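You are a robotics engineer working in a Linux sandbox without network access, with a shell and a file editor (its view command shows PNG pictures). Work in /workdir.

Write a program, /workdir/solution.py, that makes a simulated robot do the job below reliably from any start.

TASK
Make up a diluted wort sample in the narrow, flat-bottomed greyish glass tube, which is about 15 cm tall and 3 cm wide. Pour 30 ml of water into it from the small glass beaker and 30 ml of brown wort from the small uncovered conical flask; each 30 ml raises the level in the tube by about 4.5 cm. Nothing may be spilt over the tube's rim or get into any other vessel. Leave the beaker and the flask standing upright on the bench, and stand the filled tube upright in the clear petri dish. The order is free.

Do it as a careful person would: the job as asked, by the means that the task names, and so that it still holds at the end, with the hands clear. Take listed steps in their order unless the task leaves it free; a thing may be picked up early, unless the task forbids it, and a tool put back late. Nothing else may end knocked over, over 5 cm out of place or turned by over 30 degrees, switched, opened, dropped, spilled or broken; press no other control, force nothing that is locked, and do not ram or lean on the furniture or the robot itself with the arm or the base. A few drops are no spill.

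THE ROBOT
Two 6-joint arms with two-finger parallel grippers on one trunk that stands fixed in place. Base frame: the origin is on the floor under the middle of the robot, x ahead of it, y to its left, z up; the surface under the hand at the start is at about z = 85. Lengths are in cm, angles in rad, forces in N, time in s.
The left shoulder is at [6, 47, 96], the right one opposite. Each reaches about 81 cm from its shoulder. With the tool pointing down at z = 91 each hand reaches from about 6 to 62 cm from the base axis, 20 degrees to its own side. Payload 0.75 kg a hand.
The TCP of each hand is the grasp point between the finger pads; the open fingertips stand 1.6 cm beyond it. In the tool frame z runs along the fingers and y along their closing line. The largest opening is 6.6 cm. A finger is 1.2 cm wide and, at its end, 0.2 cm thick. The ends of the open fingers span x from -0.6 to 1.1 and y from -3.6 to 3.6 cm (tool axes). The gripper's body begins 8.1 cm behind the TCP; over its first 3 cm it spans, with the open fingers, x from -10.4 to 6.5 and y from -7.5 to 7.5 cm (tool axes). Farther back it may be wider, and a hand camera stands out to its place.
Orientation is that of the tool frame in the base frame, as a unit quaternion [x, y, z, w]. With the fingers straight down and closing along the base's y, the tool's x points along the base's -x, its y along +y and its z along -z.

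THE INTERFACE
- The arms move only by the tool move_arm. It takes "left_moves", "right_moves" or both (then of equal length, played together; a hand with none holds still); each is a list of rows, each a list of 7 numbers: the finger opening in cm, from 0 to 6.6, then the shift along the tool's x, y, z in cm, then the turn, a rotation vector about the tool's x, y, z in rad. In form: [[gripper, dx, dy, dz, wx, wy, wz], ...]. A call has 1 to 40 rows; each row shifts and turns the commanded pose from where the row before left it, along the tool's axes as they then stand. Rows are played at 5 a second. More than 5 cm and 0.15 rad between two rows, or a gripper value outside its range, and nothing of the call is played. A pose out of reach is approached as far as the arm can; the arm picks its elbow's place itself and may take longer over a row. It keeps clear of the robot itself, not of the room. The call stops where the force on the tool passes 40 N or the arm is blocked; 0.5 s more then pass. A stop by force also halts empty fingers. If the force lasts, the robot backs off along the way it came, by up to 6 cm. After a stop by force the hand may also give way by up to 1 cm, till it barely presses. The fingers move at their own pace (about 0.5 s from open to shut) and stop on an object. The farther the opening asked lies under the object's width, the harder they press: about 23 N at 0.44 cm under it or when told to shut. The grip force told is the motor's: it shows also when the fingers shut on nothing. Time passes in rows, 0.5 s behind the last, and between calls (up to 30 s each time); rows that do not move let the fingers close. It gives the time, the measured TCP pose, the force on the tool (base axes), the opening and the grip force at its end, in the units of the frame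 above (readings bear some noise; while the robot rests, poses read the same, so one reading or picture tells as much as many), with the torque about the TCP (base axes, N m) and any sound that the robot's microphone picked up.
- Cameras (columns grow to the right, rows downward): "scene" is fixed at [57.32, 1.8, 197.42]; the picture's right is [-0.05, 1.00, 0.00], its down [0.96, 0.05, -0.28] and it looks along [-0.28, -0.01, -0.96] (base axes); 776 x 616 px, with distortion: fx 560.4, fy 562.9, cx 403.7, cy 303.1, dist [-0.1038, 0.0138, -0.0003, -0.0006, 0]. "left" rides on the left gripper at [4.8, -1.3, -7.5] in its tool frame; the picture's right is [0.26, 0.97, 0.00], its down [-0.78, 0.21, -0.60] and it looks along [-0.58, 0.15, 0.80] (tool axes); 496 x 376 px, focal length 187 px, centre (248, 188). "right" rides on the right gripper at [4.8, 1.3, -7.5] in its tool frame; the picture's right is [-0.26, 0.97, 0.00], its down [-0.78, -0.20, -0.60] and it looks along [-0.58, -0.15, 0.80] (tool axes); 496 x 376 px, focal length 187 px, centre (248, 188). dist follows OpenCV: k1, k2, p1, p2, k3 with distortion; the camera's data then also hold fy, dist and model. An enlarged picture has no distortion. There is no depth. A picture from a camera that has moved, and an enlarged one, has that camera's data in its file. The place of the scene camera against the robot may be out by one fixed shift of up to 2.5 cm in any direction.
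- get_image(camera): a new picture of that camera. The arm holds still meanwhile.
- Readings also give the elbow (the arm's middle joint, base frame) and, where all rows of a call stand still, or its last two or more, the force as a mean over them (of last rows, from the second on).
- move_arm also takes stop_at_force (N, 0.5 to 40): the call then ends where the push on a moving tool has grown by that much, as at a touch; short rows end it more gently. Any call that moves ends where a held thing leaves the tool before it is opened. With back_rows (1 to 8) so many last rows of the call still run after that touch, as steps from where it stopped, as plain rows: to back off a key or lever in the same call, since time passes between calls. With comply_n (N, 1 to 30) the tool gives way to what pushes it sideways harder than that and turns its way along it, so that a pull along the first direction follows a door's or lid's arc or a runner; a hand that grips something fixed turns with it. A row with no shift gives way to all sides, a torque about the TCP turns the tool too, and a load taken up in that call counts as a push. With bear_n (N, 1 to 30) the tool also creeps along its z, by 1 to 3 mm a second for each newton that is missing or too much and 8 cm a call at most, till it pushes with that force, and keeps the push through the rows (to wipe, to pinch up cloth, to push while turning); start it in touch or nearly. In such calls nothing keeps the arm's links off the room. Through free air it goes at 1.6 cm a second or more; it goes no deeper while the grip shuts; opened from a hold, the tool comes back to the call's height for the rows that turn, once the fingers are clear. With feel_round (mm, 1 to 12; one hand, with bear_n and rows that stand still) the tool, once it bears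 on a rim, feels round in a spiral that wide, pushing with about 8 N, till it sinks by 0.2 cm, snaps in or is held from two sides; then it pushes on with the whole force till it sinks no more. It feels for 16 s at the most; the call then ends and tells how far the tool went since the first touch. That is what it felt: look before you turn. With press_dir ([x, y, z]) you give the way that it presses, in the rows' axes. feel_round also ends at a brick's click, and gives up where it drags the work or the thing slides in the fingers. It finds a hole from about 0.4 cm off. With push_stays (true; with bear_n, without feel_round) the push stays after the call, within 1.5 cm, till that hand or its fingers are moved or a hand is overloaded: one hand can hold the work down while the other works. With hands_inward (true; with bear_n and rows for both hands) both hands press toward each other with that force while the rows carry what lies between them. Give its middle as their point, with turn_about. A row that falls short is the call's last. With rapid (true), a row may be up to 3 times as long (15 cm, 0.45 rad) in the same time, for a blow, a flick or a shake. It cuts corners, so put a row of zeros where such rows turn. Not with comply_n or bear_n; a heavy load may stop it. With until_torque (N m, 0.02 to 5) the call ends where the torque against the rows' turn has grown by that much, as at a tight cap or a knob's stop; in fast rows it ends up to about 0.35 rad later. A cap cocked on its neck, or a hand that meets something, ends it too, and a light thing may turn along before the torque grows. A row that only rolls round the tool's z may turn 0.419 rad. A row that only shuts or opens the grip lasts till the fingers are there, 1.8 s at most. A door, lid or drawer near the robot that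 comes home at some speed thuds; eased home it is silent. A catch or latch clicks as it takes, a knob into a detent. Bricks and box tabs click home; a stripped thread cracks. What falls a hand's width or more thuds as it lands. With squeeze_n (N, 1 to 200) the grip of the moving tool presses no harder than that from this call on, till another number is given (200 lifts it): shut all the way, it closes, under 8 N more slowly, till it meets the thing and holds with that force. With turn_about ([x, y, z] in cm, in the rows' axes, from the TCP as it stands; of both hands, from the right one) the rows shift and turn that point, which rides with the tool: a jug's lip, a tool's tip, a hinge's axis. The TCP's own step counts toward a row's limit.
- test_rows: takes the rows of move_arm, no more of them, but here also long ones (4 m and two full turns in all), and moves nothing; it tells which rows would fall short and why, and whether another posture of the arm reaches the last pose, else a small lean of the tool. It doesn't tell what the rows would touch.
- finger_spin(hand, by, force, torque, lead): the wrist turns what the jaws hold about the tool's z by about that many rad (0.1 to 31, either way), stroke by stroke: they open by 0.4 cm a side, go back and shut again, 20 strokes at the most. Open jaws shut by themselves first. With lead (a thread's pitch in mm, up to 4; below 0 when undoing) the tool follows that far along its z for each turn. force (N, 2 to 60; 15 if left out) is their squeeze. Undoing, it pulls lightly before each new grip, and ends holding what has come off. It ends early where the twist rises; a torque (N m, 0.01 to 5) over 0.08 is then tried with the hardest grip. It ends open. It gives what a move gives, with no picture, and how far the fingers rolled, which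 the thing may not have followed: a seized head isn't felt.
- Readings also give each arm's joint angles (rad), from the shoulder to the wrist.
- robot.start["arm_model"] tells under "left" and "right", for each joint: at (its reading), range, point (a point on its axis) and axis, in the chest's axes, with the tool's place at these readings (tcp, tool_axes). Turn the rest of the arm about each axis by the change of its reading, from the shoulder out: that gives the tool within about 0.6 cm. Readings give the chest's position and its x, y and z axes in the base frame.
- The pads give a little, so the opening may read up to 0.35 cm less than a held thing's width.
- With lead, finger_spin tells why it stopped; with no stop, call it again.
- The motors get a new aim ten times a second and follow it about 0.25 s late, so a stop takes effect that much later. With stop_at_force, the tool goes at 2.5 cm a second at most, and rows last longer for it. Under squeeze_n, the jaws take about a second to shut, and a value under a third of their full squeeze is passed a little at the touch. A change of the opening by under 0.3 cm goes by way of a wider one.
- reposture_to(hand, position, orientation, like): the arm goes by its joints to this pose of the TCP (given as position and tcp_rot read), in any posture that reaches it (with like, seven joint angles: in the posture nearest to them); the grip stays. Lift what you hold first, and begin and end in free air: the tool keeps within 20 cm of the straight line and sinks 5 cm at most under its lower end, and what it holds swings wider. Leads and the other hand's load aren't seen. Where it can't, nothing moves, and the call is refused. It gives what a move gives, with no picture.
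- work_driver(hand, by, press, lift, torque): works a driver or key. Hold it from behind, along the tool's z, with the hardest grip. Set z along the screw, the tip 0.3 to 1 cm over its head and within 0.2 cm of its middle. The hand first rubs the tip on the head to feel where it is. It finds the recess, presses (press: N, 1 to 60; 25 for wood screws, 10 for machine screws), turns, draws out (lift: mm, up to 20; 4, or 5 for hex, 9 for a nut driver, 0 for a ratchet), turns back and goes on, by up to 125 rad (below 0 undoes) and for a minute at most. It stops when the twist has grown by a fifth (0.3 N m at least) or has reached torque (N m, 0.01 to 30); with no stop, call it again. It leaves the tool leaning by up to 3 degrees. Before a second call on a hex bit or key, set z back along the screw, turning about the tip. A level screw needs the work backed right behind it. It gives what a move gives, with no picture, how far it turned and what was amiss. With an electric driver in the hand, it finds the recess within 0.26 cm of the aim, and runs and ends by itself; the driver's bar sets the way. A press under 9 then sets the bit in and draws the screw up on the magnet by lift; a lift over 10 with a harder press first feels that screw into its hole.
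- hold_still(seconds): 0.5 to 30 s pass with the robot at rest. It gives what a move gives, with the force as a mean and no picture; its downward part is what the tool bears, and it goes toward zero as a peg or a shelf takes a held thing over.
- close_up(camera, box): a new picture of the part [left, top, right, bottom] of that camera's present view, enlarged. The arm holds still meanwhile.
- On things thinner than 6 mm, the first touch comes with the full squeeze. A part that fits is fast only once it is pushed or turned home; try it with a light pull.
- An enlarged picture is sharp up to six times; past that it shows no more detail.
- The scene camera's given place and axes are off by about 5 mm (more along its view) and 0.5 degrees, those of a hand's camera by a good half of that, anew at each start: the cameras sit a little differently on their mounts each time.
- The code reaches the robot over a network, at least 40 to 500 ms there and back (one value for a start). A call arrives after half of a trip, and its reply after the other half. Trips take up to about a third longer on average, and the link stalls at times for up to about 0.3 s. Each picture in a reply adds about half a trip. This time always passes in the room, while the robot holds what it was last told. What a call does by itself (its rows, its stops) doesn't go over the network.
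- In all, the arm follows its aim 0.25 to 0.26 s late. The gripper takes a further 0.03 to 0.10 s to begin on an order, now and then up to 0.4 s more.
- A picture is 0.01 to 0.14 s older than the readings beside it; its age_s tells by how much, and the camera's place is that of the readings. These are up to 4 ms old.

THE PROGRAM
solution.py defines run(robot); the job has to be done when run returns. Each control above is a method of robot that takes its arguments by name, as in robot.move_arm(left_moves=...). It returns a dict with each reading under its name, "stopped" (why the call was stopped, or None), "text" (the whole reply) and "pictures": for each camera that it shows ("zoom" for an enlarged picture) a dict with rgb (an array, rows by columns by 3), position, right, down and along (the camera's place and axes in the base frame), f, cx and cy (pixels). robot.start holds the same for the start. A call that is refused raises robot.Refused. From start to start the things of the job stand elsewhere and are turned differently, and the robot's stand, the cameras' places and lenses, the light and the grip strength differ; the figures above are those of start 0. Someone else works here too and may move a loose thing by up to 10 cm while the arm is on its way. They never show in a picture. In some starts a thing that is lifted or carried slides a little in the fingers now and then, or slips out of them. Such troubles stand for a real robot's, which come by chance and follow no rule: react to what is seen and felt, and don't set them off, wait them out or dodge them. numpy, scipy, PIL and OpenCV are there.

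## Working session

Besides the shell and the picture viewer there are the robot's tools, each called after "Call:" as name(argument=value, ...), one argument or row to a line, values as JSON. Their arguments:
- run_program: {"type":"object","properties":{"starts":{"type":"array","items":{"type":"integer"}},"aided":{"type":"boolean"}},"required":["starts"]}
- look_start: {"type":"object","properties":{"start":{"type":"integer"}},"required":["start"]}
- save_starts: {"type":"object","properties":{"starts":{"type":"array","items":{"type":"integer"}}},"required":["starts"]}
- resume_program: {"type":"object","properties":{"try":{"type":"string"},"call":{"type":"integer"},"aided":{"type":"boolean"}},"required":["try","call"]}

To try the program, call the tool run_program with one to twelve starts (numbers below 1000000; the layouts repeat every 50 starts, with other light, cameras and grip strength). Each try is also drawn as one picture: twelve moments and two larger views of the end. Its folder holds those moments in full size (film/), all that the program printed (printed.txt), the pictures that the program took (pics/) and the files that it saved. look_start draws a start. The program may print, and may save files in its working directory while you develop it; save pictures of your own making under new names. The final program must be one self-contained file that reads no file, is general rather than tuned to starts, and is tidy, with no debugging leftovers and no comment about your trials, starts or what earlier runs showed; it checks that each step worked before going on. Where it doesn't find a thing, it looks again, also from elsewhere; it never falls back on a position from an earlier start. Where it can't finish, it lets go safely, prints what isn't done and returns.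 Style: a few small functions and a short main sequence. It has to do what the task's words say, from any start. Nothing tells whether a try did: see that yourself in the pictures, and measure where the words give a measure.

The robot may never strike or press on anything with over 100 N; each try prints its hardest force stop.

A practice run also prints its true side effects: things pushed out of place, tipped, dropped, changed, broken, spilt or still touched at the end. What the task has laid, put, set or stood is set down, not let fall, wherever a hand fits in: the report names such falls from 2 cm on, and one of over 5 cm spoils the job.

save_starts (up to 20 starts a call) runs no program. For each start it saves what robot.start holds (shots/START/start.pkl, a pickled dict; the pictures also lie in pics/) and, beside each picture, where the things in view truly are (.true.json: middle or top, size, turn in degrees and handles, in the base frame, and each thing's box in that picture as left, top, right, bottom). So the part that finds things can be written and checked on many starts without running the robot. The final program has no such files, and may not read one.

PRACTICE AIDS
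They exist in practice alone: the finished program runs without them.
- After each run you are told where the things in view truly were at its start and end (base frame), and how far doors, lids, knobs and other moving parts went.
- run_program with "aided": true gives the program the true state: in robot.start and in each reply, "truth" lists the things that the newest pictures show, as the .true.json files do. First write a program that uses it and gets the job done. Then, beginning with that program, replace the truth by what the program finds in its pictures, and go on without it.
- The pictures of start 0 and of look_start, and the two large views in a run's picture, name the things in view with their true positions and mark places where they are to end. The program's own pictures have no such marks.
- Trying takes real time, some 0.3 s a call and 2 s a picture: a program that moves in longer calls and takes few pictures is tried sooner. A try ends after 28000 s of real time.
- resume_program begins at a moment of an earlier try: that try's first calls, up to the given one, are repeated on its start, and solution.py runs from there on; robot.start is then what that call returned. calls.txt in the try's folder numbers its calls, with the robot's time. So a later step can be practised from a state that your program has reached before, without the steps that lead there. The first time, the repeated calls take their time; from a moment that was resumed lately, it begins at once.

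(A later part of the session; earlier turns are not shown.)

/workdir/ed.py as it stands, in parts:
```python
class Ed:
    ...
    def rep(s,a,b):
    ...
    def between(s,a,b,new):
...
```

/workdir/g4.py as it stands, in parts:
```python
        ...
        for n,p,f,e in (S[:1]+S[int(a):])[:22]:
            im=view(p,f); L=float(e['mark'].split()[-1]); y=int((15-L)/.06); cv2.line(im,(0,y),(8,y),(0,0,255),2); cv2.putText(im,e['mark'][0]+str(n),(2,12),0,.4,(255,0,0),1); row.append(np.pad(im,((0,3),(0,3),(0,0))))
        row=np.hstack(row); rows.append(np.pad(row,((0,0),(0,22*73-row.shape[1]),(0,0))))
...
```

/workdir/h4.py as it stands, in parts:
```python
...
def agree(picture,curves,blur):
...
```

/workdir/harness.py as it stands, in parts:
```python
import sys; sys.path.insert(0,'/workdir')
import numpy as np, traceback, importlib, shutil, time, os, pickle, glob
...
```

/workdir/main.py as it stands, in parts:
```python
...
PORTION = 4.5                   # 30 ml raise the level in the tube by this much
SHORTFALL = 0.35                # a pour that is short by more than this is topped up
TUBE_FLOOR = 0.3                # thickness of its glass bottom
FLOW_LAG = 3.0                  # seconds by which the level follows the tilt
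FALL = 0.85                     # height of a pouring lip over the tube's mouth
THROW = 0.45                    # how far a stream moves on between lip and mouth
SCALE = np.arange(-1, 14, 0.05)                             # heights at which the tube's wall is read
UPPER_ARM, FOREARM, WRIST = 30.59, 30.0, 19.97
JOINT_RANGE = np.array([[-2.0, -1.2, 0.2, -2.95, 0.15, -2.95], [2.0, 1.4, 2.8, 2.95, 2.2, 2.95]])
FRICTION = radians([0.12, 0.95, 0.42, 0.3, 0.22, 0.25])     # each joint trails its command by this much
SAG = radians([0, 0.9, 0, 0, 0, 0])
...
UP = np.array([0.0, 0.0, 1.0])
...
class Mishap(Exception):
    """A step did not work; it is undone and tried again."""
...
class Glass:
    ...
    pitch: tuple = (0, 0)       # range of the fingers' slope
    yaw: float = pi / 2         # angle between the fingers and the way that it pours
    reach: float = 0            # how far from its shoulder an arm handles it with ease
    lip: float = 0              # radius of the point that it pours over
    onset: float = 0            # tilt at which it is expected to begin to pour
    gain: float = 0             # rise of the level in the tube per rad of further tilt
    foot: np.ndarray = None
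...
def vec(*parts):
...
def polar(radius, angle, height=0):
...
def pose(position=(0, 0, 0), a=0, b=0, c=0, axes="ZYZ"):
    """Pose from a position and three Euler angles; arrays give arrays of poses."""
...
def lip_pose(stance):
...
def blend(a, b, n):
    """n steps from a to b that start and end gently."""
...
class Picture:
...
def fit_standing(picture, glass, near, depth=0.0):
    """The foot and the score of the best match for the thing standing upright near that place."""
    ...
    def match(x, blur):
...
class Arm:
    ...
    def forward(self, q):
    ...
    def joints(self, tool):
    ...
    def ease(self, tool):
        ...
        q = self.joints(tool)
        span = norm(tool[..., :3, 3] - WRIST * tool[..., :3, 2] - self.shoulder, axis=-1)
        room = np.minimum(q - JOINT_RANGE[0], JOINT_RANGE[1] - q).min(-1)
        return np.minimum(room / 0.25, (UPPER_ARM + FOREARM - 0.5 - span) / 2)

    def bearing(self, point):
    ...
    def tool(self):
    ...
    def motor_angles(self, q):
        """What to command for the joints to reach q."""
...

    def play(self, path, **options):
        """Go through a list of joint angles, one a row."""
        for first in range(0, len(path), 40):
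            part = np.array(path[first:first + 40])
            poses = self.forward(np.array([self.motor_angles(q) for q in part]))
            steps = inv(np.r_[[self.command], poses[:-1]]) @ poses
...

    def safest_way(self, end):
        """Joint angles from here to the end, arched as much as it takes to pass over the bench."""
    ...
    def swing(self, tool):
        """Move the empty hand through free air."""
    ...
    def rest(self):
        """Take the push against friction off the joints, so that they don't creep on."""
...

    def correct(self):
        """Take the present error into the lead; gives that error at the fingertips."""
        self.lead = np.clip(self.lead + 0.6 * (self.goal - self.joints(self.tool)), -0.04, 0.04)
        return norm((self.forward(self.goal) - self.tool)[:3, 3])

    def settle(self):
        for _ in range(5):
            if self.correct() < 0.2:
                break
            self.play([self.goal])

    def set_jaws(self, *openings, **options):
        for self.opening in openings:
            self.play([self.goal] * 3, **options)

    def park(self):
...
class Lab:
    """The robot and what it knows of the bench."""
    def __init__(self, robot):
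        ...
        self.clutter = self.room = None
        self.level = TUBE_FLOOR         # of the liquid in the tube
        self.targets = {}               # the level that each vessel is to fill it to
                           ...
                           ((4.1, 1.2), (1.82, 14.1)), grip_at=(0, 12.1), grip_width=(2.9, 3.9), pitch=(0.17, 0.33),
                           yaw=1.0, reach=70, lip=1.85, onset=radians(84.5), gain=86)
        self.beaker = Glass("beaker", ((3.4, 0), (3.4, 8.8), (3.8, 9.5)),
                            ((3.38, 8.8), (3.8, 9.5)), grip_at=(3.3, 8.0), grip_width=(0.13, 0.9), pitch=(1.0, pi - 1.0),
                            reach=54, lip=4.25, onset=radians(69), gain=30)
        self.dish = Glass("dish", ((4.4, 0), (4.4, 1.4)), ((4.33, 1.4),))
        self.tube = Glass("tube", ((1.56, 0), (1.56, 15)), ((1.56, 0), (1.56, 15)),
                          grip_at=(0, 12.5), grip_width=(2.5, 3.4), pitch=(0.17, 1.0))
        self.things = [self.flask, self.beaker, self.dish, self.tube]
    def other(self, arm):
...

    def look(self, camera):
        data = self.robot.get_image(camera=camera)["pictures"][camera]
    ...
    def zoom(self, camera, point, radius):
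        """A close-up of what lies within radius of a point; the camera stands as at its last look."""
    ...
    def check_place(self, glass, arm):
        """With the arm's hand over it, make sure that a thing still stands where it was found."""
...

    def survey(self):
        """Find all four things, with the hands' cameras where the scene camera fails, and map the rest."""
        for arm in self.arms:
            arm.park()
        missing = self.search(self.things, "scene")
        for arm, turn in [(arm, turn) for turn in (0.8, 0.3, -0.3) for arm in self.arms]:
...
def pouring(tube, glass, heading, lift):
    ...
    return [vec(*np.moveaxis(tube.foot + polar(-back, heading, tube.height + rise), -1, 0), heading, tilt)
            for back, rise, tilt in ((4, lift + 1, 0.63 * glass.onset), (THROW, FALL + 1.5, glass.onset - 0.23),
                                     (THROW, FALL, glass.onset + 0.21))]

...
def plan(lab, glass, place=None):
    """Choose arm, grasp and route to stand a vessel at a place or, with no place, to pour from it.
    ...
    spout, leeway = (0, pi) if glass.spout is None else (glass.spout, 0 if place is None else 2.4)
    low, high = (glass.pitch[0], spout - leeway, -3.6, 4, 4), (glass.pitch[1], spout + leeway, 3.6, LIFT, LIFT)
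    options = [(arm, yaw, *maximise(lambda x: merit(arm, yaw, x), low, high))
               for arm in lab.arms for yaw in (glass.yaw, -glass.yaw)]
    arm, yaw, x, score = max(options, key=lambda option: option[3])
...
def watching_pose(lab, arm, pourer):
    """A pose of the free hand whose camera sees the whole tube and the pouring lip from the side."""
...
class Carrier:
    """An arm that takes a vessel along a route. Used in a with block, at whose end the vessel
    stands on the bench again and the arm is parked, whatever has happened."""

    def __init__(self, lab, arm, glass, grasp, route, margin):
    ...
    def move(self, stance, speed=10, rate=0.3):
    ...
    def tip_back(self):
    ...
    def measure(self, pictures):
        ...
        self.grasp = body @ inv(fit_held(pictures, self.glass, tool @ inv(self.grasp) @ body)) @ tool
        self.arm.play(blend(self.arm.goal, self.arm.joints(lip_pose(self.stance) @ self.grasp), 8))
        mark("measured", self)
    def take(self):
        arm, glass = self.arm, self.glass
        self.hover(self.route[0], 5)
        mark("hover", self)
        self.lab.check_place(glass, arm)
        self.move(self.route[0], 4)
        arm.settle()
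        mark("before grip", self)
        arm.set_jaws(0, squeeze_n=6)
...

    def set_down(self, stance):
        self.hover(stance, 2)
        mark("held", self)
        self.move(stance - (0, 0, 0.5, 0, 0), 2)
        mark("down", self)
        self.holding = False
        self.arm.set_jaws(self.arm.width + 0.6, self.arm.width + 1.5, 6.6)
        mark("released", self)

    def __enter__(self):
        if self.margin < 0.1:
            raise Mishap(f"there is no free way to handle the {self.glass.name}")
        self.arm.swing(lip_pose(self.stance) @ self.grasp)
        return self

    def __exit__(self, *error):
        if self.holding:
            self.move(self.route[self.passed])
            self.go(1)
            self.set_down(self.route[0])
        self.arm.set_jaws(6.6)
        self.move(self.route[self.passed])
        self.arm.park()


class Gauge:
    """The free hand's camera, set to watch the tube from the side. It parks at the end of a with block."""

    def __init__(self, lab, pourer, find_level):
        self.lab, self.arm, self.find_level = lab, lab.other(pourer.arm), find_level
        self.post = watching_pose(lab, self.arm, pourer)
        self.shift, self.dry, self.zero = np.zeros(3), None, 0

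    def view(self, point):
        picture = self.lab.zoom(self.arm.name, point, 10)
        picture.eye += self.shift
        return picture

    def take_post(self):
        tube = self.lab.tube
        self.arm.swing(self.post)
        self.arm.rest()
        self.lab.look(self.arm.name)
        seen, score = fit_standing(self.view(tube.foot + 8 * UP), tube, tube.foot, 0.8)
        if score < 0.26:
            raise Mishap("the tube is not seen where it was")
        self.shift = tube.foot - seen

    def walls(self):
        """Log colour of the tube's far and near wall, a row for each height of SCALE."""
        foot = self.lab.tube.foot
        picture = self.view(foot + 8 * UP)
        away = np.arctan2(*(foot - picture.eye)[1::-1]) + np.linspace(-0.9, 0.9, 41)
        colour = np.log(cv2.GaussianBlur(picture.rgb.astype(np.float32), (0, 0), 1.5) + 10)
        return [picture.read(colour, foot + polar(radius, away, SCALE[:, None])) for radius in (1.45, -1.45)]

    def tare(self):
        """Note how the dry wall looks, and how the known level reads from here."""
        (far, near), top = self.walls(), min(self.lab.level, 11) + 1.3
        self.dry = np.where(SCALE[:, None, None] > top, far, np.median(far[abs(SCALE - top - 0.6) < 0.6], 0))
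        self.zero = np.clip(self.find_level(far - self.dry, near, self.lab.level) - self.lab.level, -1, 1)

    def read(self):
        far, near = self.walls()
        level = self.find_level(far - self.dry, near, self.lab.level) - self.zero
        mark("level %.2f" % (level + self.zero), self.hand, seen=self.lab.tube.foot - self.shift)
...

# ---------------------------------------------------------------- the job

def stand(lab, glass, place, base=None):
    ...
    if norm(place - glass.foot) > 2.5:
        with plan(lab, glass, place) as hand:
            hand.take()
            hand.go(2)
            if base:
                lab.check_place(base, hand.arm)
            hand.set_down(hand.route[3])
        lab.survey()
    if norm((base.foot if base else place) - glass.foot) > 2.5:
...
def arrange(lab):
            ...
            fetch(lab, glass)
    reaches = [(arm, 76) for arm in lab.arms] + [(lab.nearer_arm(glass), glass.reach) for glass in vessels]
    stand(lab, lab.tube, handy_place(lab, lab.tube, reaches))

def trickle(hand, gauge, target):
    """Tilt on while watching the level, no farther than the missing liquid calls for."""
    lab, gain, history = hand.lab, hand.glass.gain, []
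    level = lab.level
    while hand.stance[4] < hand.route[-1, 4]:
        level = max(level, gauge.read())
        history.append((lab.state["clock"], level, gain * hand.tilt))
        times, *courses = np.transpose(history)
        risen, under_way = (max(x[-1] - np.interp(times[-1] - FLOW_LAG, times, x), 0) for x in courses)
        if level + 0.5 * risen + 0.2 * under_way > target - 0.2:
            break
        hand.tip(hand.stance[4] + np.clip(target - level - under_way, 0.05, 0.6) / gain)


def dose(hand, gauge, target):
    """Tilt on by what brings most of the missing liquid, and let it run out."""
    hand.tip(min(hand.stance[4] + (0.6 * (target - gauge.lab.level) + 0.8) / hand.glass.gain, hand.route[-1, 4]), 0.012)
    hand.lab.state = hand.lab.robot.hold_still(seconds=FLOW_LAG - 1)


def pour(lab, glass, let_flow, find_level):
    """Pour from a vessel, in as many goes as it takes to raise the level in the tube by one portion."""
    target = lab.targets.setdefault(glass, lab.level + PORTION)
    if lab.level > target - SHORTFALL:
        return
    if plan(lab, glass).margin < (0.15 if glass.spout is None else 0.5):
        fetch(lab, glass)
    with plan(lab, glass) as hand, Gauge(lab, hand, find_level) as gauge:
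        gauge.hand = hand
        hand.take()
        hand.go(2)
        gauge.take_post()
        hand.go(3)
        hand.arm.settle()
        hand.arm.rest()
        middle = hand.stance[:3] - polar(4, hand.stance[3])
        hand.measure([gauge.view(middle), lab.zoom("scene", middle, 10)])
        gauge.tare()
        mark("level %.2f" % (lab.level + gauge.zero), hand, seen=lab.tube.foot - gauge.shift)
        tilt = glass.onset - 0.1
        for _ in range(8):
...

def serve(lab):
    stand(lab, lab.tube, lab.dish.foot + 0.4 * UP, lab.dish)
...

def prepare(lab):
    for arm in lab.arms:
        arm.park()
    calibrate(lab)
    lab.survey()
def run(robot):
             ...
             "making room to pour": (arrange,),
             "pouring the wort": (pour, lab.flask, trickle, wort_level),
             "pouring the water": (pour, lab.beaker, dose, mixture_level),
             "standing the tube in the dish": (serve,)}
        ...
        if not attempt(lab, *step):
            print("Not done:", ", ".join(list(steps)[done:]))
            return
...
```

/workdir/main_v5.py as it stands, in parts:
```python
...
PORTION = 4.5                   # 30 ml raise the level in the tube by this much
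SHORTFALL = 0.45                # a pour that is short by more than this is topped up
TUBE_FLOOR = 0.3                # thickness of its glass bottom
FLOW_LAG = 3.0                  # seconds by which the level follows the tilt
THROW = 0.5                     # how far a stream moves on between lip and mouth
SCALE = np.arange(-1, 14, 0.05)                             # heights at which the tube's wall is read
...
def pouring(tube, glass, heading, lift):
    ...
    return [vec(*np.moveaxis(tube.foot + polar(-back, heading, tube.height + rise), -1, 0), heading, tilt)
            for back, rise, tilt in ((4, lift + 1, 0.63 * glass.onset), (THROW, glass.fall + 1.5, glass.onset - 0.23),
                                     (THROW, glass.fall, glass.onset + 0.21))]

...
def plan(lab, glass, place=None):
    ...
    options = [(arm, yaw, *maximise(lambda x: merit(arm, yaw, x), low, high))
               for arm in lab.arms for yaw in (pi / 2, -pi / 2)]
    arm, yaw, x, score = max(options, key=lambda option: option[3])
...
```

```bash
cd /workdir && cp main.py main_v6.py && cat ed.py && cat > /tmp/e.py <<'E'
import sys; sys.path.insert(0,'/workdir')
from ed import Ed
with Ed() as e:
    e.rep('SHORTFALL = 0.35  ','SHORTFALL = 0.4   ')
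    e.rep('FALL = 0.85                     # height of a pouring lip over the tube\'s mouth\n','AFTERFLOW = 0.65                # how far the level goes on rising once a trickle is ended\n')
    e.rep('THROW = 0.45 ','THROW = 0.5  ')
    e.rep("JOINT_RANGE = np.array([[-2.0, -1.2, 0.2,","# The elbow is kept bent: in a stretched arm the joints' friction reads as a large force.\nJOINT_RANGE = np.array([[-2.0, -1.2, 0.7,")
    e.rep("    yaw: float = pi / 2         # angle between the fingers and the way that it pours\n","")
    e.rep("    gain: float = 0 ","    fall: float = 0             # height of its lip over the tube's mouth while it pours\n    gain: float = 0 ")
    e.rep("yaw=1.0, reach=70, lip=1.85, onset=radians(84.5), gain=86)","reach=68, lip=1.85, onset=radians(84.5), fall=1.6, gain=86)")
    e.rep("onset=radians(69), gain=30)","onset=radians(69), fall=0.9, gain=30)")
    e.rep("grip_at=(0, 12.5)","grip_at=(0, 11.2)")
    e.rep("(THROW, FALL + 1.5, glass.onset - 0.23),\n                                     (THROW, FALL, ","(THROW, glass.fall + 1.5, glass.onset - 0.23),\n                                     (THROW, glass.fall, ")
    e.rep("(glass.yaw, -glass.yaw)","(pi / 2, -pi / 2)")
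    e.rep("-3.6, 4, 4)","-3.6, 5.5, 5.5)")
    e.rep('''        span = norm(tool[..., :3, 3] - WRIST * tool[..., :3, 2] - self.shoulder, axis=-1)
        room = np.minimum(q - JOINT_RANGE[0], JOINT_RANGE[1] - q).min(-1)
        return np.minimum(room / 0.25, (UPPER_ARM + FOREARM - 0.5 - span) / 2)
''','''        return np.minimum(q - JOINT_RANGE[0], JOINT_RANGE[1] - q).min(-1) / 0.25
''')
E
python3 /tmp/e.py; cat off.py offall.sh; sed -n '/^def plan/,/^def handy_place/p' main.py | tail -22
```

```text
class Ed:
    def __init__(s,f='main.py'): s.f=f; s.s=open(f).read()
    def rep(s,a,b):
        assert s.s.count(a)>=1,a
        s.s=s.s.replace(a,b)
    def between(s,a,b,new):
        i=s.s.index(a); j=s.s.index(b,i) if b else len(s.s); s.s=s.s[:i]+new+s.s[j:]
    def __enter__(s): return s
    def __exit__(s,t,*a):
        if t is None: open(s.f,'w').write(s.s)
"""offline: planner on the saved starts, with true places"""
import sys,time,numpy as np,cv2,cam,main as M
from rec import NAMES,sheet
class Fake:
    def __init__(s,d): s.start=d
    def get_image(s,camera): return s.start
def setup(s):
    d,t=cam.load(s); lab=M.Lab(Fake(d)); w=lab.look('scene')
    for g in lab.things:
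        x=[a for a in t if a['name']==NAMES[g.name]][0]; g.foot=np.r_[x['centre'][:2],85.]
        if g.name=='beaker': g.spout=np.radians(x['yaw']+180)
    f,_=M.maximise(lambda F:M.standing_match(w,lab.tube,F,1.),lab.tube.foot-(3,3,0),lab.tube.foot+(3,3,0))
    lab.scene_correction=M.pose(lab.tube.foot-f); lab.look('scene'); lab.map_clutter(lab.things); return lab
if __name__=='__main__':
  for s in map(int,sys.argv[1:]):
    lab=setup(s); o=[]
    def log(k,*a):
        if k=='plan': o.append(f'{a[0][0]}{a[1][0]}'+(f'{a[2]:+d} {np.delete(a[3],1).round(1)} {a[4]} '+' '.join(f'{"eg"[i%2]}{i//2}={m:.1f}' for i,m in enumerate(a[5]) if m<.7) if a[4]<-.25 else ''))
        elif k=='station': o.append(f'S{a[0][0]} {a[1][:2].round().astype(int)} {a[2]}')
        else: o.append(f'w{a[0][0]:.1f}'+''.join(f' {n}={m:.1f}' for n,m in zip(('E','A','S','C','R'),a[2]) if m<.7))
    M.log=log; t0=time.time()
    def stand(lab,g,P):
        if P is not g.foot: M.plan(lab,g,P); g.foot=P
    def stand(lab,g,P):
        if np.linalg.norm(P-g.foot)>2.5:
            c=M.plan(lab,g,P); g.foot=P
            if g.spout is not None: g.spout+=c.route[-1,3]-c.route[0,3]
    M.stand=stand
    try:
        M.arrange(lab)
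        for g in (lab.flask,lab.beaker):
            if M.plan(lab,g).margin<(.15 if g.spout is None else .5): M.fetch(lab,g)
            else: o.pop()
            c=M.plan(lab,g); M.watching_pose(lab,lab.other(c.arm),c)
        stand(lab,lab.tube,lab.dish.foot)
    except M.Mishap as e: o.append('FAIL')
    print(s,'|'.join(' '.join(x.replace('. ',' ').replace('.]',']').replace('[ ','[').split()) for x in o),flush=True)
(python3 off.py $(seq 0 19) > o1.txt & python3 off.py $(seq 20 39) > o2.txt; wait); cat o1.txt o2.txt
            gap = lab.clearance(balls, ball_radii, [glass, lab.tube] if leg > 1 and place is None else [glass])
            jump = abs(np.diff(arm.joints(tools), axis=0)).max((0, 2))
            found += [np.minimum(arm.ease(tools).min(0), 3 - 2 * jump), gap.min(0) / 4 + 0.4]
        return np.array(found)

    def merit(arm, yaw, x):
        pitch, start, turn, lift, end_lift = x.T
        away = start + turn - (lab.other(arm).bearing(lab.tube.foot) if place is None else arm.bearing(place))
        hiding = [np.cos(away) - 0.2, (place is None) * (-2 * np.cos(pitch) * np.sin(yaw) * np.sin(away) - 0.4)]
        return (comfort(margins(arm, yaw, x)) + 0.005 * (lift + end_lift - 2 * LIFT) - 0.02 * abs(turn)
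                - (pitch - np.mean(glass.pitch)) ** 2 - (np.maximum(hiding, 0) ** 2).sum(0))

    spout, leeway = (0, pi) if glass.spout is None else (glass.spout, 0 if place is None else 2.4)
    low, high = (glass.pitch[0], spout - leeway, -3.6, 5.5, 5.5), (glass.pitch[1], spout + leeway, 3.6, LIFT, LIFT)
    options = [(arm, yaw, *maximise(lambda x: merit(arm, yaw, x), low, high))
               for arm in lab.arms for yaw in (pi / 2, -pi / 2)]
    arm, yaw, x, score = max(options, key=lambda option: option[3])
    log("plan", glass.name, arm.name, int(np.sign(yaw)), x, round(score, 2), margins(arm, yaw, x[None])[:, 0])
    return Carrier(lab, arm, glass, *build(yaw, x), margins(arm, yaw, x[None]).min())


def handy_place(lab, glass, reaches):
```

```bash
cd /workdir && diff main_v6.py main.py
```

```text
25c25
< SHORTFALL = 0.35                # a pour that is short by more than this is topped up
---
> SHORTFALL = 0.4                 # a pour that is short by more than this is topped up
28,29c28,29
< FALL = 0.85                     # height of a pouring lip over the tube's mouth
< THROW = 0.45                    # how far a stream moves on between lip and mouth
---
> AFTERFLOW = 0.65                # how far the level goes on rising once a trickle is ended
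> THROW = 0.5                     # how far a stream moves on between lip and mouth
33c33,34
< JOINT_RANGE = np.array([[-2.0, -1.2, 0.2, -2.95, 0.15, -2.95], [2.0, 1.4, 2.8, 2.95, 2.2, 2.95]])
---
> # The elbow is kept bent: in a stretched arm the joints' friction reads as a large force.
> JOINT_RANGE = np.array([[-2.0, -1.2, 0.7, -2.95, 0.15, -2.95], [2.0, 1.4, 2.8, 2.95, 2.2, 2.95]])
59d59
<     yaw: float = pi / 2         # angle between the fingers and the way that it pours
62a63
>     fall: float = 0             # height of its lip over the tube's mouth while it pours
390,392c391
<         span = norm(tool[..., :3, 3] - WRIST * tool[..., :3, 2] - self.shoulder, axis=-1)
<         room = np.minimum(q - JOINT_RANGE[0], JOINT_RANGE[1] - q).min(-1)
<         return np.minimum(room / 0.25, (UPPER_ARM + FOREARM - 0.5 - span) / 2)
---
>         return np.minimum(q - JOINT_RANGE[0], JOINT_RANGE[1] - q).min(-1) / 0.25
497c496
<                            yaw=1.0, reach=70, lip=1.85, onset=radians(84.5), gain=86)
---
>                            reach=68, lip=1.85, onset=radians(84.5), fall=1.6, gain=86)
500c499
<                             reach=54, lip=4.25, onset=radians(69), gain=30)
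---
>                             reach=54, lip=4.25, onset=radians(69), fall=0.9, gain=30)
503c502
<                           grip_at=(0, 12.5), grip_width=(2.5, 3.4), pitch=(0.17, 1.0))
---
>                           grip_at=(0, 11.2), grip_width=(2.5, 3.4), pitch=(0.17, 1.0))
675,676c674,675
<             for back, rise, tilt in ((4, lift + 1, 0.63 * glass.onset), (THROW, FALL + 1.5, glass.onset - 0.23),
<                                      (THROW, FALL, glass.onset + 0.21))]
---
>             for back, rise, tilt in ((4, lift + 1, 0.63 * glass.onset), (THROW, glass.fall + 1.5, glass.onset - 0.23),
>                                      (THROW, glass.fall, glass.onset + 0.21))]
725c724
<     low, high = (glass.pitch[0], spout - leeway, -3.6, 4, 4), (glass.pitch[1], spout + leeway, 3.6, LIFT, LIFT)
---
>     low, high = (glass.pitch[0], spout - leeway, -3.6, 5.5, 5.5), (glass.pitch[1], spout + leeway, 3.6, LIFT, LIFT)
727c726
<                for arm in lab.arms for yaw in (glass.yaw, -glass.yaw)]
---
>                for arm in lab.arms for yaw in (pi / 2, -pi / 2)]
```

```bash
cd /workdir && cat > f2.py <<'E'
import rec,numpy as np,glob,re
free=[];down=[]
for d in sorted(glob.glob('runs/01[6-9]*')):
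    E=rec.load(d); calls={e['n']:e for e in E if 'read' in e}
    lag={}
    for l in open(d+'/log.txt'):
        m=re.match(r'#(\d+) .*MARK.* lag \[(.*)\]',l)
        if m: lag[int(m[1])]=float(m[2].split()[2])
    prev=None
    for e in E:
        if e['call']=='mark' and e['mark']=='down':
            r=calls[e['n']]['read']; down.append((e['glass'][0],r[e['arm']+'_contact_force'][2],lag[e['n']]))
    downs={e['n'] for e in E if e['call']=='mark' and e['mark']=='down'}
    for n,e in calls.items():
        if e['call']=='move_arm' and n-1 in calls and n not in downs:
            for a in('left','right'):
                if a+'_moves' in e['kw']:
                    dp=np.subtract(e['read'][a+'_position'],calls[n-1]['read'][a+'_position'])
                    if dp[2]<-1.5 and np.hypot(*dp[:2])<1: free.append((e['read'][a+'_contact_force'][2],lag.get(n,np.nan),e['read'][a+'_joint angles'][3]))
free=np.array(free); print(len(free),np.nanpercentile(free,[0,5,50,95,100],axis=0))
print(*['%s%.0f/%.1f'%x for x in sorted(down,key=lambda x:x[2])])
E
python3 f2.py
```

```text
376 [[-1.6  -1.19  0.69]
 [ 3.   -0.48  0.88]
 [ 5.5   0.03  1.54]
 [ 7.1   0.52  2.35]
 [10.2   0.86  2.69]]
b5/-0.0 b6/0.1 f7/0.1 t5/0.1 b5/0.1 b8/0.1 t5/0.2 t5/0.2 t8/0.2 f4/0.2 f6/0.2 b1/0.2 b14/0.2 b13/0.3 f6/0.3 b16/0.3 f8/0.3 b12/0.3 f8/0.3 f7/0.3 b9/0.3 t6/0.3 f9/0.3 t8/0.3 f7/0.3 f2/0.4 t5/0.4 f4/0.4 b8/0.4 t7/0.4 b12/0.4 f8/0.4 t10/0.4 f7/0.4 f8/0.4 b16/0.4 t7/0.4 f6/0.4 b8/0.5 b12/0.5 t5/0.5 b10/0.5 t8/0.5 b10/0.5 b10/0.5 b14/0.5 b12/0.5 t8/0.5 f7/0.5 b12/0.5 b15/0.5 b8/0.5 t7/0.5 b14/0.5 f7/0.5 b7/0.5 f6/0.5 t4/0.5 b10/0.5 b12/0.5 b12/0.5 b14/0.5 b16/0.5 t6/0.5 b14/0.5 b8/0.5 f7/0.5 b14/0.5 b11/0.5 b10/0.5 b14/0.5 b14/0.5 b14/0.6 f8/0.6 b21/0.6 b14/0.6 b14/0.6 f9/0.6 b15/0.6 t5/0.6 b7/0.6 t10/0.6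 b16/0.6 f9/0.6 f9/0.6 t7/0.6 b11/0.7 f9/0.7 t7/0.7 b14/0.7 b12/0.7 b18/0.7 f9/0.7 t11/0.7 t8/0.7 t10/0.7 b18/0.7 b8/0.8 t8/0.8 t8/0.8 t4/0.8 t10/0.8 b20/0.8 t6/0.8 b19/0.8 b16/0.9 f10/0.9 t6/0.9 t8/0.9 b19/0.9 t5/0.9 t4/0.9 t3/1.0 t5/1.0 f4/1.1 b14/1.1 t3/1.2 f14/1.2 t4/1.2 f10/1.2 t12/1.3 b23/1.8 t34/3.0
```

```bash
cd /workdir && cat > /tmp/e.py <<'E'
import sys; sys.path.insert(0,'/workdir')
from ed import Ed
with Ed() as e:
    e.rep('''        """Go through a list of joint angles, one a row."""
        for first in range(0, len(path), 40):
            part = np.array(path[first:first + 40])
''','''        """Go to a list of joint angles and through it, one a row."""
        path = np.r_[np.linspace(self.goal, path[0], int(abs(path[0] - self.goal).max() / 0.03) + 2)[1:-1], path]
        for first in range(0, len(path), 40):
            part = path[first:first + 40]
''')
    e.rep('''    def correct(self):
        """Take the present error into the lead; gives that error at the fingertips."""
        self.lead = np.clip(self.lead + 0.6 * (self.goal - self.joints(self.tool)), -0.04, 0.04)
        return norm((self.forward(self.goal) - self.tool)[:3, 3])

    def settle(self):
        for _ in range(5):
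            if self.correct() < 0.2:
                break
''','''    def settle(self):
        """Take the present error into the lead, till the hand is at its goal."""
        for _ in range(5):
            self.lead = np.clip(self.lead + 0.6 * (self.goal - self.joints(self.tool)), -0.04, 0.04)
            if norm((self.forward(self.goal) - self.tool)[:3, 3]) < 0.2:
                break
''')
    e.rep('''        self.level = TUBE_FLOOR  ''','''        self.carrier = None             # the hand that is at work on a vessel
        self.level = TUBE_FLOOR  ''')
    e.rep('''    def survey(self):
        """Find all four things, with the hands' cameras where the scene camera fails, and map the rest."""
        for arm in self.arms:
            arm.park()
''','''    def clear_hands(self):
        if self.carrier:
            self.carrier.finish()
        for arm in self.arms:
            arm.park()

    def survey(self):
        """Find all four things, with the hands' cameras where the scene camera fails, and map the rest."""
        self.clear_hands()
''')
    e.rep('''    """An arm that takes a vessel along a route. Used in a with block, at whose end the vessel
    stands on the bench again and the arm is parked, whatever has happened."""
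''','''    """An arm that takes a vessel along a route."""
''')
    e.rep("self.arm.play(blend(self.arm.goal, self.arm.joints(lip_pose(self.stance) @ self.grasp), 8))","self.move(self.stance)")
    e.rep('''        arm, glass = self.arm, self.glass
        self.hover(self.route[0], 5)
''','''        arm, glass = self.arm, self.glass
        if self.margin < 0:
            raise Mishap(f"there is no free way to handle the {glass.name}")
        arm.swing(lip_pose(self.stance) @ self.grasp)
        self.lab.carrier = self
        self.hover(self.route[0], 5)
''')
    e.rep("gap.min(0) / 4 + 0.4]","gap.min(0) / 3.5 + 0.3]")
    e.between("    def set_down(self, stance):","class Gauge:",'''    def set_down(self, stance):
        """Lower the vessel and let go. One that has slid in the fingers is felt to land early."""
        self.hover(stance, 4.5)
        mark("held", self)
        for height in np.linspace(3.1, -0.5, 7):
            self.move(stance + (0, 0, height, 0, 0), 2)
            if self.lab.state[self.arm.name + "_contact_force"][2] > 15:
                break
        mark("down %.1f" % height, self)
        self.holding = False
        self.arm.set_jaws(self.arm.width + 0.6, self.arm.width + 1.5, 6.6)
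        mark("released", self)

    def finish(self):
        """Stand the vessel back where it was taken, if it is still held, and lift the hand off it."""
        if self.holding:
            self.move(self.route[self.passed])
            self.lab.other(self.arm).park()
            self.go(1)
            self.set_down(self.route[0])
        self.arm.set_jaws(6.6)
        self.move(self.route[self.passed])
        self.lab.carrier = None


''')
    e.between("class Gauge:","# ---------------------------------------------------------------- the job",'''class Gauge:
    """The free hand's camera, set to watch the tube from the side."""

    def __init__(self, lab, pourer):
        self.lab, self.arm = lab, lab.other(pourer.arm)
        self.post = watching_pose(lab, self.arm, pourer)
        self.find_level = self.wort_level if pourer.glass is lab.flask else self.surface_level
        self.shift, self.dry, self.zero = np.zeros(3), None, 0

    def view(self, point):
        picture = self.lab.zoom(self.arm.name, point, 10)
        picture.eye += self.shift
        return picture

    def take_post(self):
        tube = self.lab.tube
        self.arm.swing(self.post)
        self.arm.rest()
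        self.lab.look(self.arm.name)
        seen, score = fit_standing(self.view(tube.foot + 8 * UP), tube, tube.foot, 0.8)
        if score < 0.26:
            raise Mishap("the tube is not seen where it was")
        self.shift = tube.foot - seen

    def walls(self):
        """Lightness and warmth of colour of the tube's far and near wall, a row for each height of SCALE."""
        foot = self.lab.tube.foot
        picture = self.view(foot + 8 * UP)
        away = np.arctan2(*(foot - picture.eye)[1::-1]) + np.linspace(-0.9, 0.9, 41)
        colour = np.log(cv2.GaussianBlur(picture.rgb.astype(np.float32), (0, 0), 1.5) + 10)
        colour = vec(colour.mean(2), colour[..., 0] - colour[..., 2])
        return [picture.read(colour, foot + polar(radius, away, SCALE[:, None])) for radius in (1.45, -1.45)]

    def wort_level(self):
        """On the far wall, the top of what has turned brown, dark or glinting; drops cover too little to count."""
        light, warm = np.moveaxis(self.walls()[0] - self.dry, -1, 0)
        above = SCALE > min(self.lab.level + 5, 12.5)
        light, warm = light - np.percentile(light[above], 55), warm - np.percentile(warm[above], 35)
        wet = ((warm > 0.04) | (light > 0.1) | (light < -0.2)).astype(np.uint8)
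        cover = cv2.morphologyEx(wet, cv2.MORPH_CLOSE, np.ones((5, 1))).mean(1)
        return max(SCALE[np.cumsum(cover - 0.75).argmax()] + 0.1, TUBE_FLOOR)

    def surface_level(self):
        """The height at which both walls show the edge of a surface, brown or not; NaN if there is none."""
        below_less_above = np.outer(np.repeat([1, -1], 6), np.ones(7)) / 42
        far, near = (cv2.filter2D(wall, -1, below_less_above) / (0.08, 0.04) for wall in self.walls())
        edges = np.tanh([norm(far, axis=2), abs(near[..., 0]) + near[..., 1]])
        scores = np.percentile(edges, 30, axis=2).prod(0) * (abs(SCALE - self.lab.level - 2) < 3) * (SCALE < 12)
        log("surface", scores.max().round(2))
        return SCALE[scores.argmax()] if scores.max() > 0.13 else np.nan

    def tare(self):
        """Note how the dry wall looks, and how the known level reads from here."""
        far, top = self.walls()[0], min(self.lab.level, 11) + 1.3
        self.dry = np.where(SCALE[:, None, None] > top, far, np.median(far[abs(SCALE - top - 0.6) < 0.6], 0))
        level = self.read_at_rest()
        self.zero = np.clip(level - self.lab.level, -0.6, 0.6)
        self.lab.level = level - self.zero

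    def read(self):
        level = self.find_level() - self.zero
        mark("level %.2f" % (level + self.zero), self.lab.carrier, seen=self.lab.tube.foot - self.shift)
        return level

    def read_at_rest(self):
        """The level, once two readings agree."""
        level = np.nan
        for _ in range(8):
            self.lab.wait(2)
            last, level = level, self.read()
            if abs(level - last) < 0.15:
                return level
        raise Mishap("the level in the tube cannot be read")


''')
    e.rep('''    def look(self, camera):''','''    def wait(self, seconds):
        self.state = self.robot.hold_still(seconds=seconds)

    def look(self, camera):''')
    e.rep('''        with plan(lab, glass, place) as hand:
            hand.take()
            hand.go(2)
            if base:
                lab.check_place(base, hand.arm)
            hand.set_down(hand.route[3])
''','''        hand = plan(lab, glass, place)
        hand.take()
        hand.go(2)
        if base:
            lab.check_place(base, hand.arm)
        hand.set_down(hand.route[3])
''')
    e.between("def trickle(","def serve(",'''def trickle(hand, gauge, target):
    """Tilt on while watching the level, no farther than the missing liquid calls for."""
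    lab, gain, times, tilts = hand.lab, hand.glass.gain, [], []
    enough = max(target - AFTERFLOW, lab.level + 0.15)
    while hand.stance[4] < hand.route[-1, 4]:
        lab.level = max(lab.level, gauge.read())
        if lab.level > enough:
            break
        times.append(lab.state["clock"])
        tilts.append(hand.tilt)
        under_way = gain * max(tilts[-1] - np.interp(times[-1] - FLOW_LAG, times, tilts), 0)
        hand.tip(hand.stance[4] + np.clip(target - lab.level - under_way, 0.05, 0.6) / gain)


def dose(hand, gauge, target):
    """Tilt on by what brings most of the missing liquid, and let it run out."""
    rise = 0.6 * (target - gauge.lab.level) + 0.8
    hand.tip(min(hand.stance[4] + rise / hand.glass.gain, hand.route[-1, 4]), 0.012)
    hand.lab.wait(FLOW_LAG - 1)


def pour(lab, glass, let_flow):
    """Pour from a vessel, in as many goes as it takes to raise the level in the tube by one portion."""
    target = lab.targets.setdefault(glass, lab.level + PORTION)
    if lab.level > target - SHORTFALL:
        return
    if plan(lab, glass).margin < (0.1 if glass.spout is None else 0.4):
        fetch(lab, glass)
    hand = plan(lab, glass)
    gauge = Gauge(lab, hand)
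    hand.take()
    hand.go(2)
    gauge.take_post()
    hand.go(3)
    hand.arm.settle()
    hand.arm.rest()
    gauge.tare()
    middle = hand.stance[:3] - polar(4, hand.stance[3])
    hand.measure([gauge.view(middle), lab.zoom("scene", middle, 10)])
    tilt = glass.onset - 0.1
    for _ in range(8):
        if lab.level > target - SHORTFALL:
            return lab.survey()
        hand.tip(tilt)
        hand.arm.settle()
        let_flow(hand, gauge, target)
        tilt = hand.stance[4] - 0.4 / glass.gain
        hand.tip_back()
        lab.level = gauge.read_at_rest()
        mark("final level %.2f" % (lab.level + gauge.zero), hand, seen=lab.tube.foot - gauge.shift)
    raise Mishap(f"too little has come from the {glass.name}")


''')
    e.rep('''def prepare(lab):
    for arm in lab.arms:
        arm.park()
''','''def prepare(lab):
    lab.clear_hands()
''')
    e.rep(", trickle, wort_level)",", trickle)"); e.rep(", dose, mixture_level)",", dose)")
    e.rep('''            print("Not done:"''','''            attempt(lab, Lab.clear_hands)
            print("Not done:"''')
    e.rep("[(arm, 76) for arm","[(arm, 74) for arm")
with Ed('off.py') as e: e.rep("(.15 if g.spout is None else .5)","(.1 if g.spout is None else .4)")
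with Ed('g4.py') as e: e.rep("y=int((15-L)/.06)","y=int((15-np.nan_to_num(L))/.06)")
E
python3 /tmp/e.py && timeout 560 bash offall.sh
```

```text
0 St [45 10] 1.15|tl|fl|w-0.2|bl-1 [1.1 2.6 5.5 5.5] -1.27 e0=0.6 g0=0.6 e1=0.6|w2.0|tr
1 St [48 -9] 0.85|tr|fl|w0.6|br-1 [1 -0.5 17 8.6] -1.38 g0=0.2 g1=0.4|Sb [47 -28] 1.18|br|br-1 [1.1 0.9 17 5.5] -0.33|w-0.6|tr+1 [0.2 0 15.5 5.7] -0.28
2 Sb [38 8] 0.97|bl|St [36 21] 1.15|fl+1 [0.3 -1.7 12.8 12.5] -1.01 g0=0.1 g1=0.6|w-0.1 R=0.7|bl-1 [1.4 2.1 5.8 7.8] -0.39|w1.8|tl
3 St [35 0] 0.95|tl|fl|w0.6|br-1 [1 -0.9 5.5 8.6] -0.57|w-1.1|tl
4 Sb [43 -30] 1.2|br|St [39 -5] 1.18|tl|fl|w0.7|br-1 [1.2 -1.4 9.1 5.5] -0.27|w-1.1|tr
5 Sb [47 -21] 1.16|br|St [42 -7] 1.16|tl+1 [0.7 0.3 15.9 8.4] -1.41 g1=-0.2|fl+1 [0.3 -0.8 17 17 ] -0.35 g1=0.4|w0.9|br+1 [1 1.4 16.6 10.5] -1.38 g0=0.4 g1=0.6|w1.9|tl+1 [0.2 0.2 15.9 8.4] -3.96 e1=0.2 g1=0.1 e2=0.2 g2=-0.3
6 St [47 -9] 0.97|tr|fr+1 [0.2 0.7 9.1 15.3] -0.32 g0=0.7|w1.5|br+1 [1 -2 10.6 5.5] -0.87|w-2.0|tr
7 St [36 -17] 0.85|tl+1 [0.3 -1 16.7 11.7] -0.55 g2=0.5|fl|w1.0|br|w-1.1|tr-1 [0.2 0.1 12.4 5.5] -0.79 e1=0.5 e2=0.5
8 St [40 -1] 0.76|tl|fl|w0.4|br-1 [1.1 0.3 13.2 5.5] -2.08 g0=-0.2 e1=0.5 e2=0.5|Sb [50 -30] 1.16|br|br-1 [1 0.7 17 5.5] -0.38|w-1.1|tr
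9 St [48 -9] 0.83|tr|fl+1 [0.2 -1.3 16.2 12.3] -0.75 g1=0.6 g2=0.6 g3=0.6|w0.5|br-1 [1 1.5 5.5 5.5] -0.75 g1=0.5|w-0.3|tr
10 Sb [42 12] 0.92|bl-1 [1 0.1 5.5 15.4] -0.43|St [40 1] 0.79|tl|fl|w0.5|bl-1 [1 0.5 16.8 6 ] -1.04 g1=0.5|w-1.8|tl-1 [0.2 -0 8.1 5.6] -4.93 e1=-0.1 g1=-0.1 e2=-0.1 g2=-0.2
11 Sb [46 -27] 1.19|br|St [43 -8] 1.17|tl|fl|w0.8|br|w-0.8|tr+1 [0.2 -0.1 17 5.6] -0.29
12 St [46 -9] 1.0|tl+1 [0.5 -1.6 15.3 5.5] -0.4 e1=0.6 e2=0.6|fl|w0.7|br-1 [1 -0.9 13.6 11.4] -3.24 e0=0.6 g0=-0.3 e1=0.6 g1=0.2 e2=0.6|Sb [42 -26] 1.19|br|br-1 [1.1 -0.7 17 5.5] -0.27|w-0.8|tr
13 St [47 -9] 0.97|tr|fl+1 [0.2 -1.3 13 11.7] -0.52 g3=0.6|w0.5|br-1 [1.1 -1.6 6.9 5.5] -3.45 g0=-0.2 g1=-0.2|Sb [42 -29] 1.2|br|br-1 [1.1 -1.7 8.9 5.5] -0.34|w-0.7|tr
14 Sb [37 6] 0.8|br-1 [1 0.3 5.5 6.5] -16.46 e0=-1.8 e1=-1.8|St [39 19] 1.17|tl|fl|w-0.1|bl+1 [1.1 -0.3 16.9 16.8] -0.3|w0.3|tr+1 [0.2 -0.8 5.8 15 ] -1.45 e0=0.5 g0=0.2 e1=0.5
15 Sb [42 -23] 1.19|br|St [39 -5] 1.18|tl|fl|w0.7|br-1 [1.2 3.2 9.5 5.5] -0.32|w-1.1|tr
16 St [34 11] 1.2|tl|fl|w-1.2|bl|w0.9|tl
17 St [35 20] 1.09|tl|fl+1 [0.3 -0.7 10.1 9.9] -0.98 g0=0.1|Sf [53 3] 0.95|fl-1 [0.3 -1.3 6.2 9.7] -1.37 g0=0.4 e1=0.7 g1=0.6 g2=0.3|fl-1 [0.2 -0.3 17 17 ] -0.38 g0=0.6|w-2.0|bl|w1.0|tl-1 [0.2 -0.9 15.2 9.1] -0.43
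18 St [36 -16] 0.95|tl+1 [0.3 -0.6 16.6 11.7] -0.46 g2=0.5|fl|w1.0|br-1 [1.3 2.2 7.3 7.1] -0.34 g1=0.6|w-1.1|tr
19 Sb [42 -28] 1.2|br|St [39 -4] 1.18|tr|fl|w0.7|br|w-1.1|tr
20 Sb [42 -25] 1.2|br|St [39 -4] 1.18|tl|fl|w0.7|br-1 [1.2 2.9 14 5.5] -0.3|w-1.1|tr
21 St [36 -15] 1.03|tr|fl|w1.0|br-1 [1.4 1.1 5.5 5.5] -0.99 g0=0.2 e1=0.7|Sb [47 -21] 0.99|br|br|w-0.8|tr
22 Sb [42 -24] 1.19|br-1 [1.1 0.1 6.1 16.8] -0.27|St [39 -5] 1.18|tl|fl|w0.7|br-1 [1.2 3 10.6 5.5] -0.31|w-1.1|tr
23 St [47 15] 1.16|tl|fl+1 [0.2 -0.7 15.9 17 ] -0.39 g2=0.7|w-0.3|bl-1 [1.3 -0.7 5.5 5.5] -1.2 e0=0.5 e1=0.4 e2=0.7|w1.8|tl-1 [0.2 0.3 16 6.9] -2.57 g0=0.3 e1=0.4 g1=0.2 e2=0.4 g2=0.2
24 St [38 -3] 1.17|tl+1 [0.8 -0.1 12.1 14.6] -0.57 g0=0.3|fl|w0.7|br-1 [1.2 0.3 17 5.5] -0.28|w-1.1|tr
25 St [36 -1] 1.1|tl|fl|w-1.0|br+1 [1 0.2 17 9.3] -0.83 g1=0.6|w1.5|tl
26 St [44 -9] 1.16|tl|fl|w0.6|br+1 [1.1 -0.7 12.6 5.5] -1.28 g0=0.3|Sb [36 -3] 0.5|br|br+1 [1.1 -0.7 9.5 5.5] -1.03 g0=0.6|w2.0 E=0.3|tr
27 Sb [46 -30] 1.19|br+1 [1 -0.5 5.5 17 ] -0.42|St [43 -8] 1.17|tl|fl|w0.7|br-1 [1.3 -1.8 5.5 5.5] -0.77 e1=0.5 e2=0.5|w-1.0|tr
28 St [45 -9] 1.14|tl|fl|w0.6|br+1 [1.1 -0.6 14 5.5] -0.74|w-2.0|tr+1 [0.2 -1.1 6.7 5.6] -0.77 e1=0.5 e2=0.5
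29 St [36 -16] 0.88|tr|fl|w1.0|br+1 [1.4 -0.9 5.5 5.5] -0.75 g0=0.5|w2.0|tr
30 St [39 4] 1.17|fl+1 [0.3 -1.6 13.4 16.9] -0.55 g0=0.6 g1=0.4|w0.5|bl-1 [1.9 -0.8 7.1 10.8] -2.77 e0=0.7 g0=-0.2 e1=0.6 g1=0.1|Sb [38 8] 0.92|bl|bl-1 [2.1 0.1 5.5 16.5] -0.36|w1.2|tr+1 [0.2 -0.9 5.5 14 ] -1.69 e0=0.4 g0=0.3 e1=0.4 g1=0.5
31 Sb [41 12] 1.15|bl|St [35 1] 1.09|tl|fl|w0.6|bl|w1.1|tr-1 [0.2 -0.6 8.6 5.5] -0.38
32 St [35 0] 1.0|tl|fl|w0.6|br+1 [1 1 17 8.9] -2.33 g0=-0.1 g1=0.5|Sb [41 -26] 1.2|br|br-1 [1.1 3.2 10.2 5.5] -0.4|w-1.1|tl-1 [0.2 0.5 12.8 5.5] -0.66 g1=0.6 g2=0.6
33 St [48 -9] 0.85|tr-1 [0.3 -0.1 7 12.2] -0.28|fl-1 [0.2 -0.5 13.6 9.8] -0.66|w-1.8|br-1 [1 0.6 16.1 6 ] -0.69 g1=0.5|w-0.3|tr
34 St [44 17] 1.17|tl|fl+1 [0.3 -1.8 15.4 8.5] -0.73 g1=0.3|w-0.1|bl+1 [1 -0.1 17 14.6] -0.31|w0.2|tl+1 [0.2 -0.1 16.9 5.5] -3.71 e1=0.1 g1=0.0 e2=0.1 g2=0.0
35 St [35 -1] 1.1|tl|fl|w0.6|br-1 [1.2 2.8 5.9 5.5] -0.38|w-1.1|tr
36 Sb [44 -30] 1.18|br-1 [1.1 -0.2 5.5 17 ] -0.29|St [39 -4] 1.18|tl|fl|w0.7|br|w-1.1|tl-1 [0.2 -0 7.6 5.6] -2.93 e1=0.3 g1=0.1 e2=0.3 g2=0.1
37 Sb [44 18] 1.14|bl-1 [1 0.3 5.5 17 ] -0.38|St [41 5] 1.13|tl|fl+1 [0.2 -1.4 14.9 13.7] -0.65 g0=0.4 g1=0.6|w0.6|bl-1 [1 -0.4 16.9 9 ] -0.86 g1=0.6|w-1.8|tr
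38 St [42 -11] 1.16|tr|fl|w0.8|br+1 [1 1 9.2 10.7] -0.65|w1.9|tr
39 St [36 -16] 0.97|tl-1 [0.3 -0.7 16.7 11.3] -0.39 g2=0.6|fl|w1.0|br+1 [1 1.8 5.5 11.8] -2.94 e0=-0.1 e1=-0.1|Sb [43 -30] 1.18|br-1 [1.4 2.4 5.5 5.7] -0.37|br|w-0.6|tr
```

```bash
cd /workdir && cat > /tmp/e.py <<'E'
import sys; sys.path.insert(0,'/workdir')
from ed import Ed
with Ed() as e:
    e.rep("# The elbow is kept bent: in a stretched arm the joints' friction reads as a large force.\nJOINT_RANGE = np.array([[-2.0, -1.2, 0.7,","STRETCHED = 0.9                 # with the elbow bent less, the joints' friction can read as a large force\nJOINT_RANGE = np.array([[-2.0, -1.2, 0.2,")
    e.rep('''        return np.minimum(q - JOINT_RANGE[0], JOINT_RANGE[1] - q).min(-1) / 0.25
''','''        span = norm(tool[..., :3, 3] - WRIST * tool[..., :3, 2] - self.shoulder, axis=-1)
        room = np.minimum(q - JOINT_RANGE[0], JOINT_RANGE[1] - q).min(-1)
        return np.minimum(room / 0.25, (UPPER_ARM + FOREARM - 0.3 - span) / 5)
''')
    e.rep("gap.min(0) / 3.5 + 0.3]","gap.min(0) / 4 + 0.4]")
    e.rep("(0.1 if glass.spout is None else 0.4)","(0.15 if glass.spout is None else 0.5)")
    e.between("    def play(self, path","    def safest_way",'''    def send(self, path, **options):
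        """One call that goes through a list of joint angles, one a row."""
        poses = self.forward(np.array([self.motor_angles(q) for q in path]))
        steps = inv(np.r_[[self.command], poses[:-1]]) @ poses
        rows = np.c_[np.full(len(path), self.opening), steps[:, :3, 3],
                     Rotation.from_matrix(steps[:, :3, :3]).as_rotvec()]
        reply = self.lab.state = self.lab.robot.move_arm(**{self.name + "_moves": rows.tolist()}, **options)
        self.command, self.goal = poses[-1], path[-1]
        if reply["stopped"] or "out of reach" in reply["text"]:
            self.command, self.goal, self.lead = self.reading, self.joints(self.tool), -SAG
            raise Mishap(reply["stopped"] or f"the {self.name} hand fell short")

    def play(self, path):
        """Go to a list of joint angles and through it."""
        path = np.r_[np.linspace(self.goal, path[0], int(abs(path[0] - self.goal).max() / 0.03) + 2)[1:-1], path]
        try:
            for first in range(0, len(path), 40):
                self.send(path[first:first + 40])
        except Mishap as why:
            if self.goal[2] > STRETCHED or "force" not in str(why):
                raise
            self.inch(path[norm(path - self.goal, axis=1).argmin():])

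    def inch(self, path):
        """While the arm is stretched, move shoulder and elbow in turn, so that their friction does not add up."""
        log("INCH", self.goal)
        for i, q in enumerate(path):
            if self.goal[2] > STRETCHED:
                return self.play(path[i:])
            for still in 2 - np.argsort((q - self.goal)[1:3]):
                self.sense[still], self.aim = 0, self.goal + self.lead
                self.send([self.goal, *blend(self.goal, np.where(np.arange(6) == still, self.goal, q), 3)])

''')
    e.rep("self.play([self.goal] * 3, **options)","self.send([self.goal] * 3, **options)")
with Ed('off.py') as e: e.rep("(.1 if g.spout is None else .4)","(.15 if g.spout is None else .5)")
E
python3 /tmp/e.py; cat dev_solution.py; cat > solution.py <<'E'
import sys; sys.path.insert(0,'/workdir')
import harness, importlib, numpy as np
importlib.reload(harness)
def job(r):
    M=harness.main; lab=M.Lab(r); lab.clear_hands()
    for arm in lab.arms:
        for dist in (75,77,78.3):
            def tool(d,z): return M.pose(arm.shoulder+M.polar(d,-1.15*arm.side,z),-1.15*arm.side,np.pi/2-0.2)
            try:
                arm.swing(tool(62,16))
                for a,b in ((62,dist),(dist,62)):
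                    arm.play(arm.joints(tool(M.blend(a,b,10).ravel(),16))); arm.settle()
                    M.log(arm.name,a,b,'elbow',arm.goal[2].round(2),lab.state[arm.name+'_contact_force'],arm.tool[:3,3]-arm.forward(arm.goal)[:3,3])
                arm.swing(tool(dist,16)); M.log('swung'); arm.park(); M.log('parked')
            except M.Mishap as w: M.log('MISHAP',w)
        arm.park()
def run(robot): harness.run(robot,job,True)
E
```

```text
import sys; sys.path.insert(0,'/workdir')
import harness
def run(robot): harness.run(robot,None,True)
```

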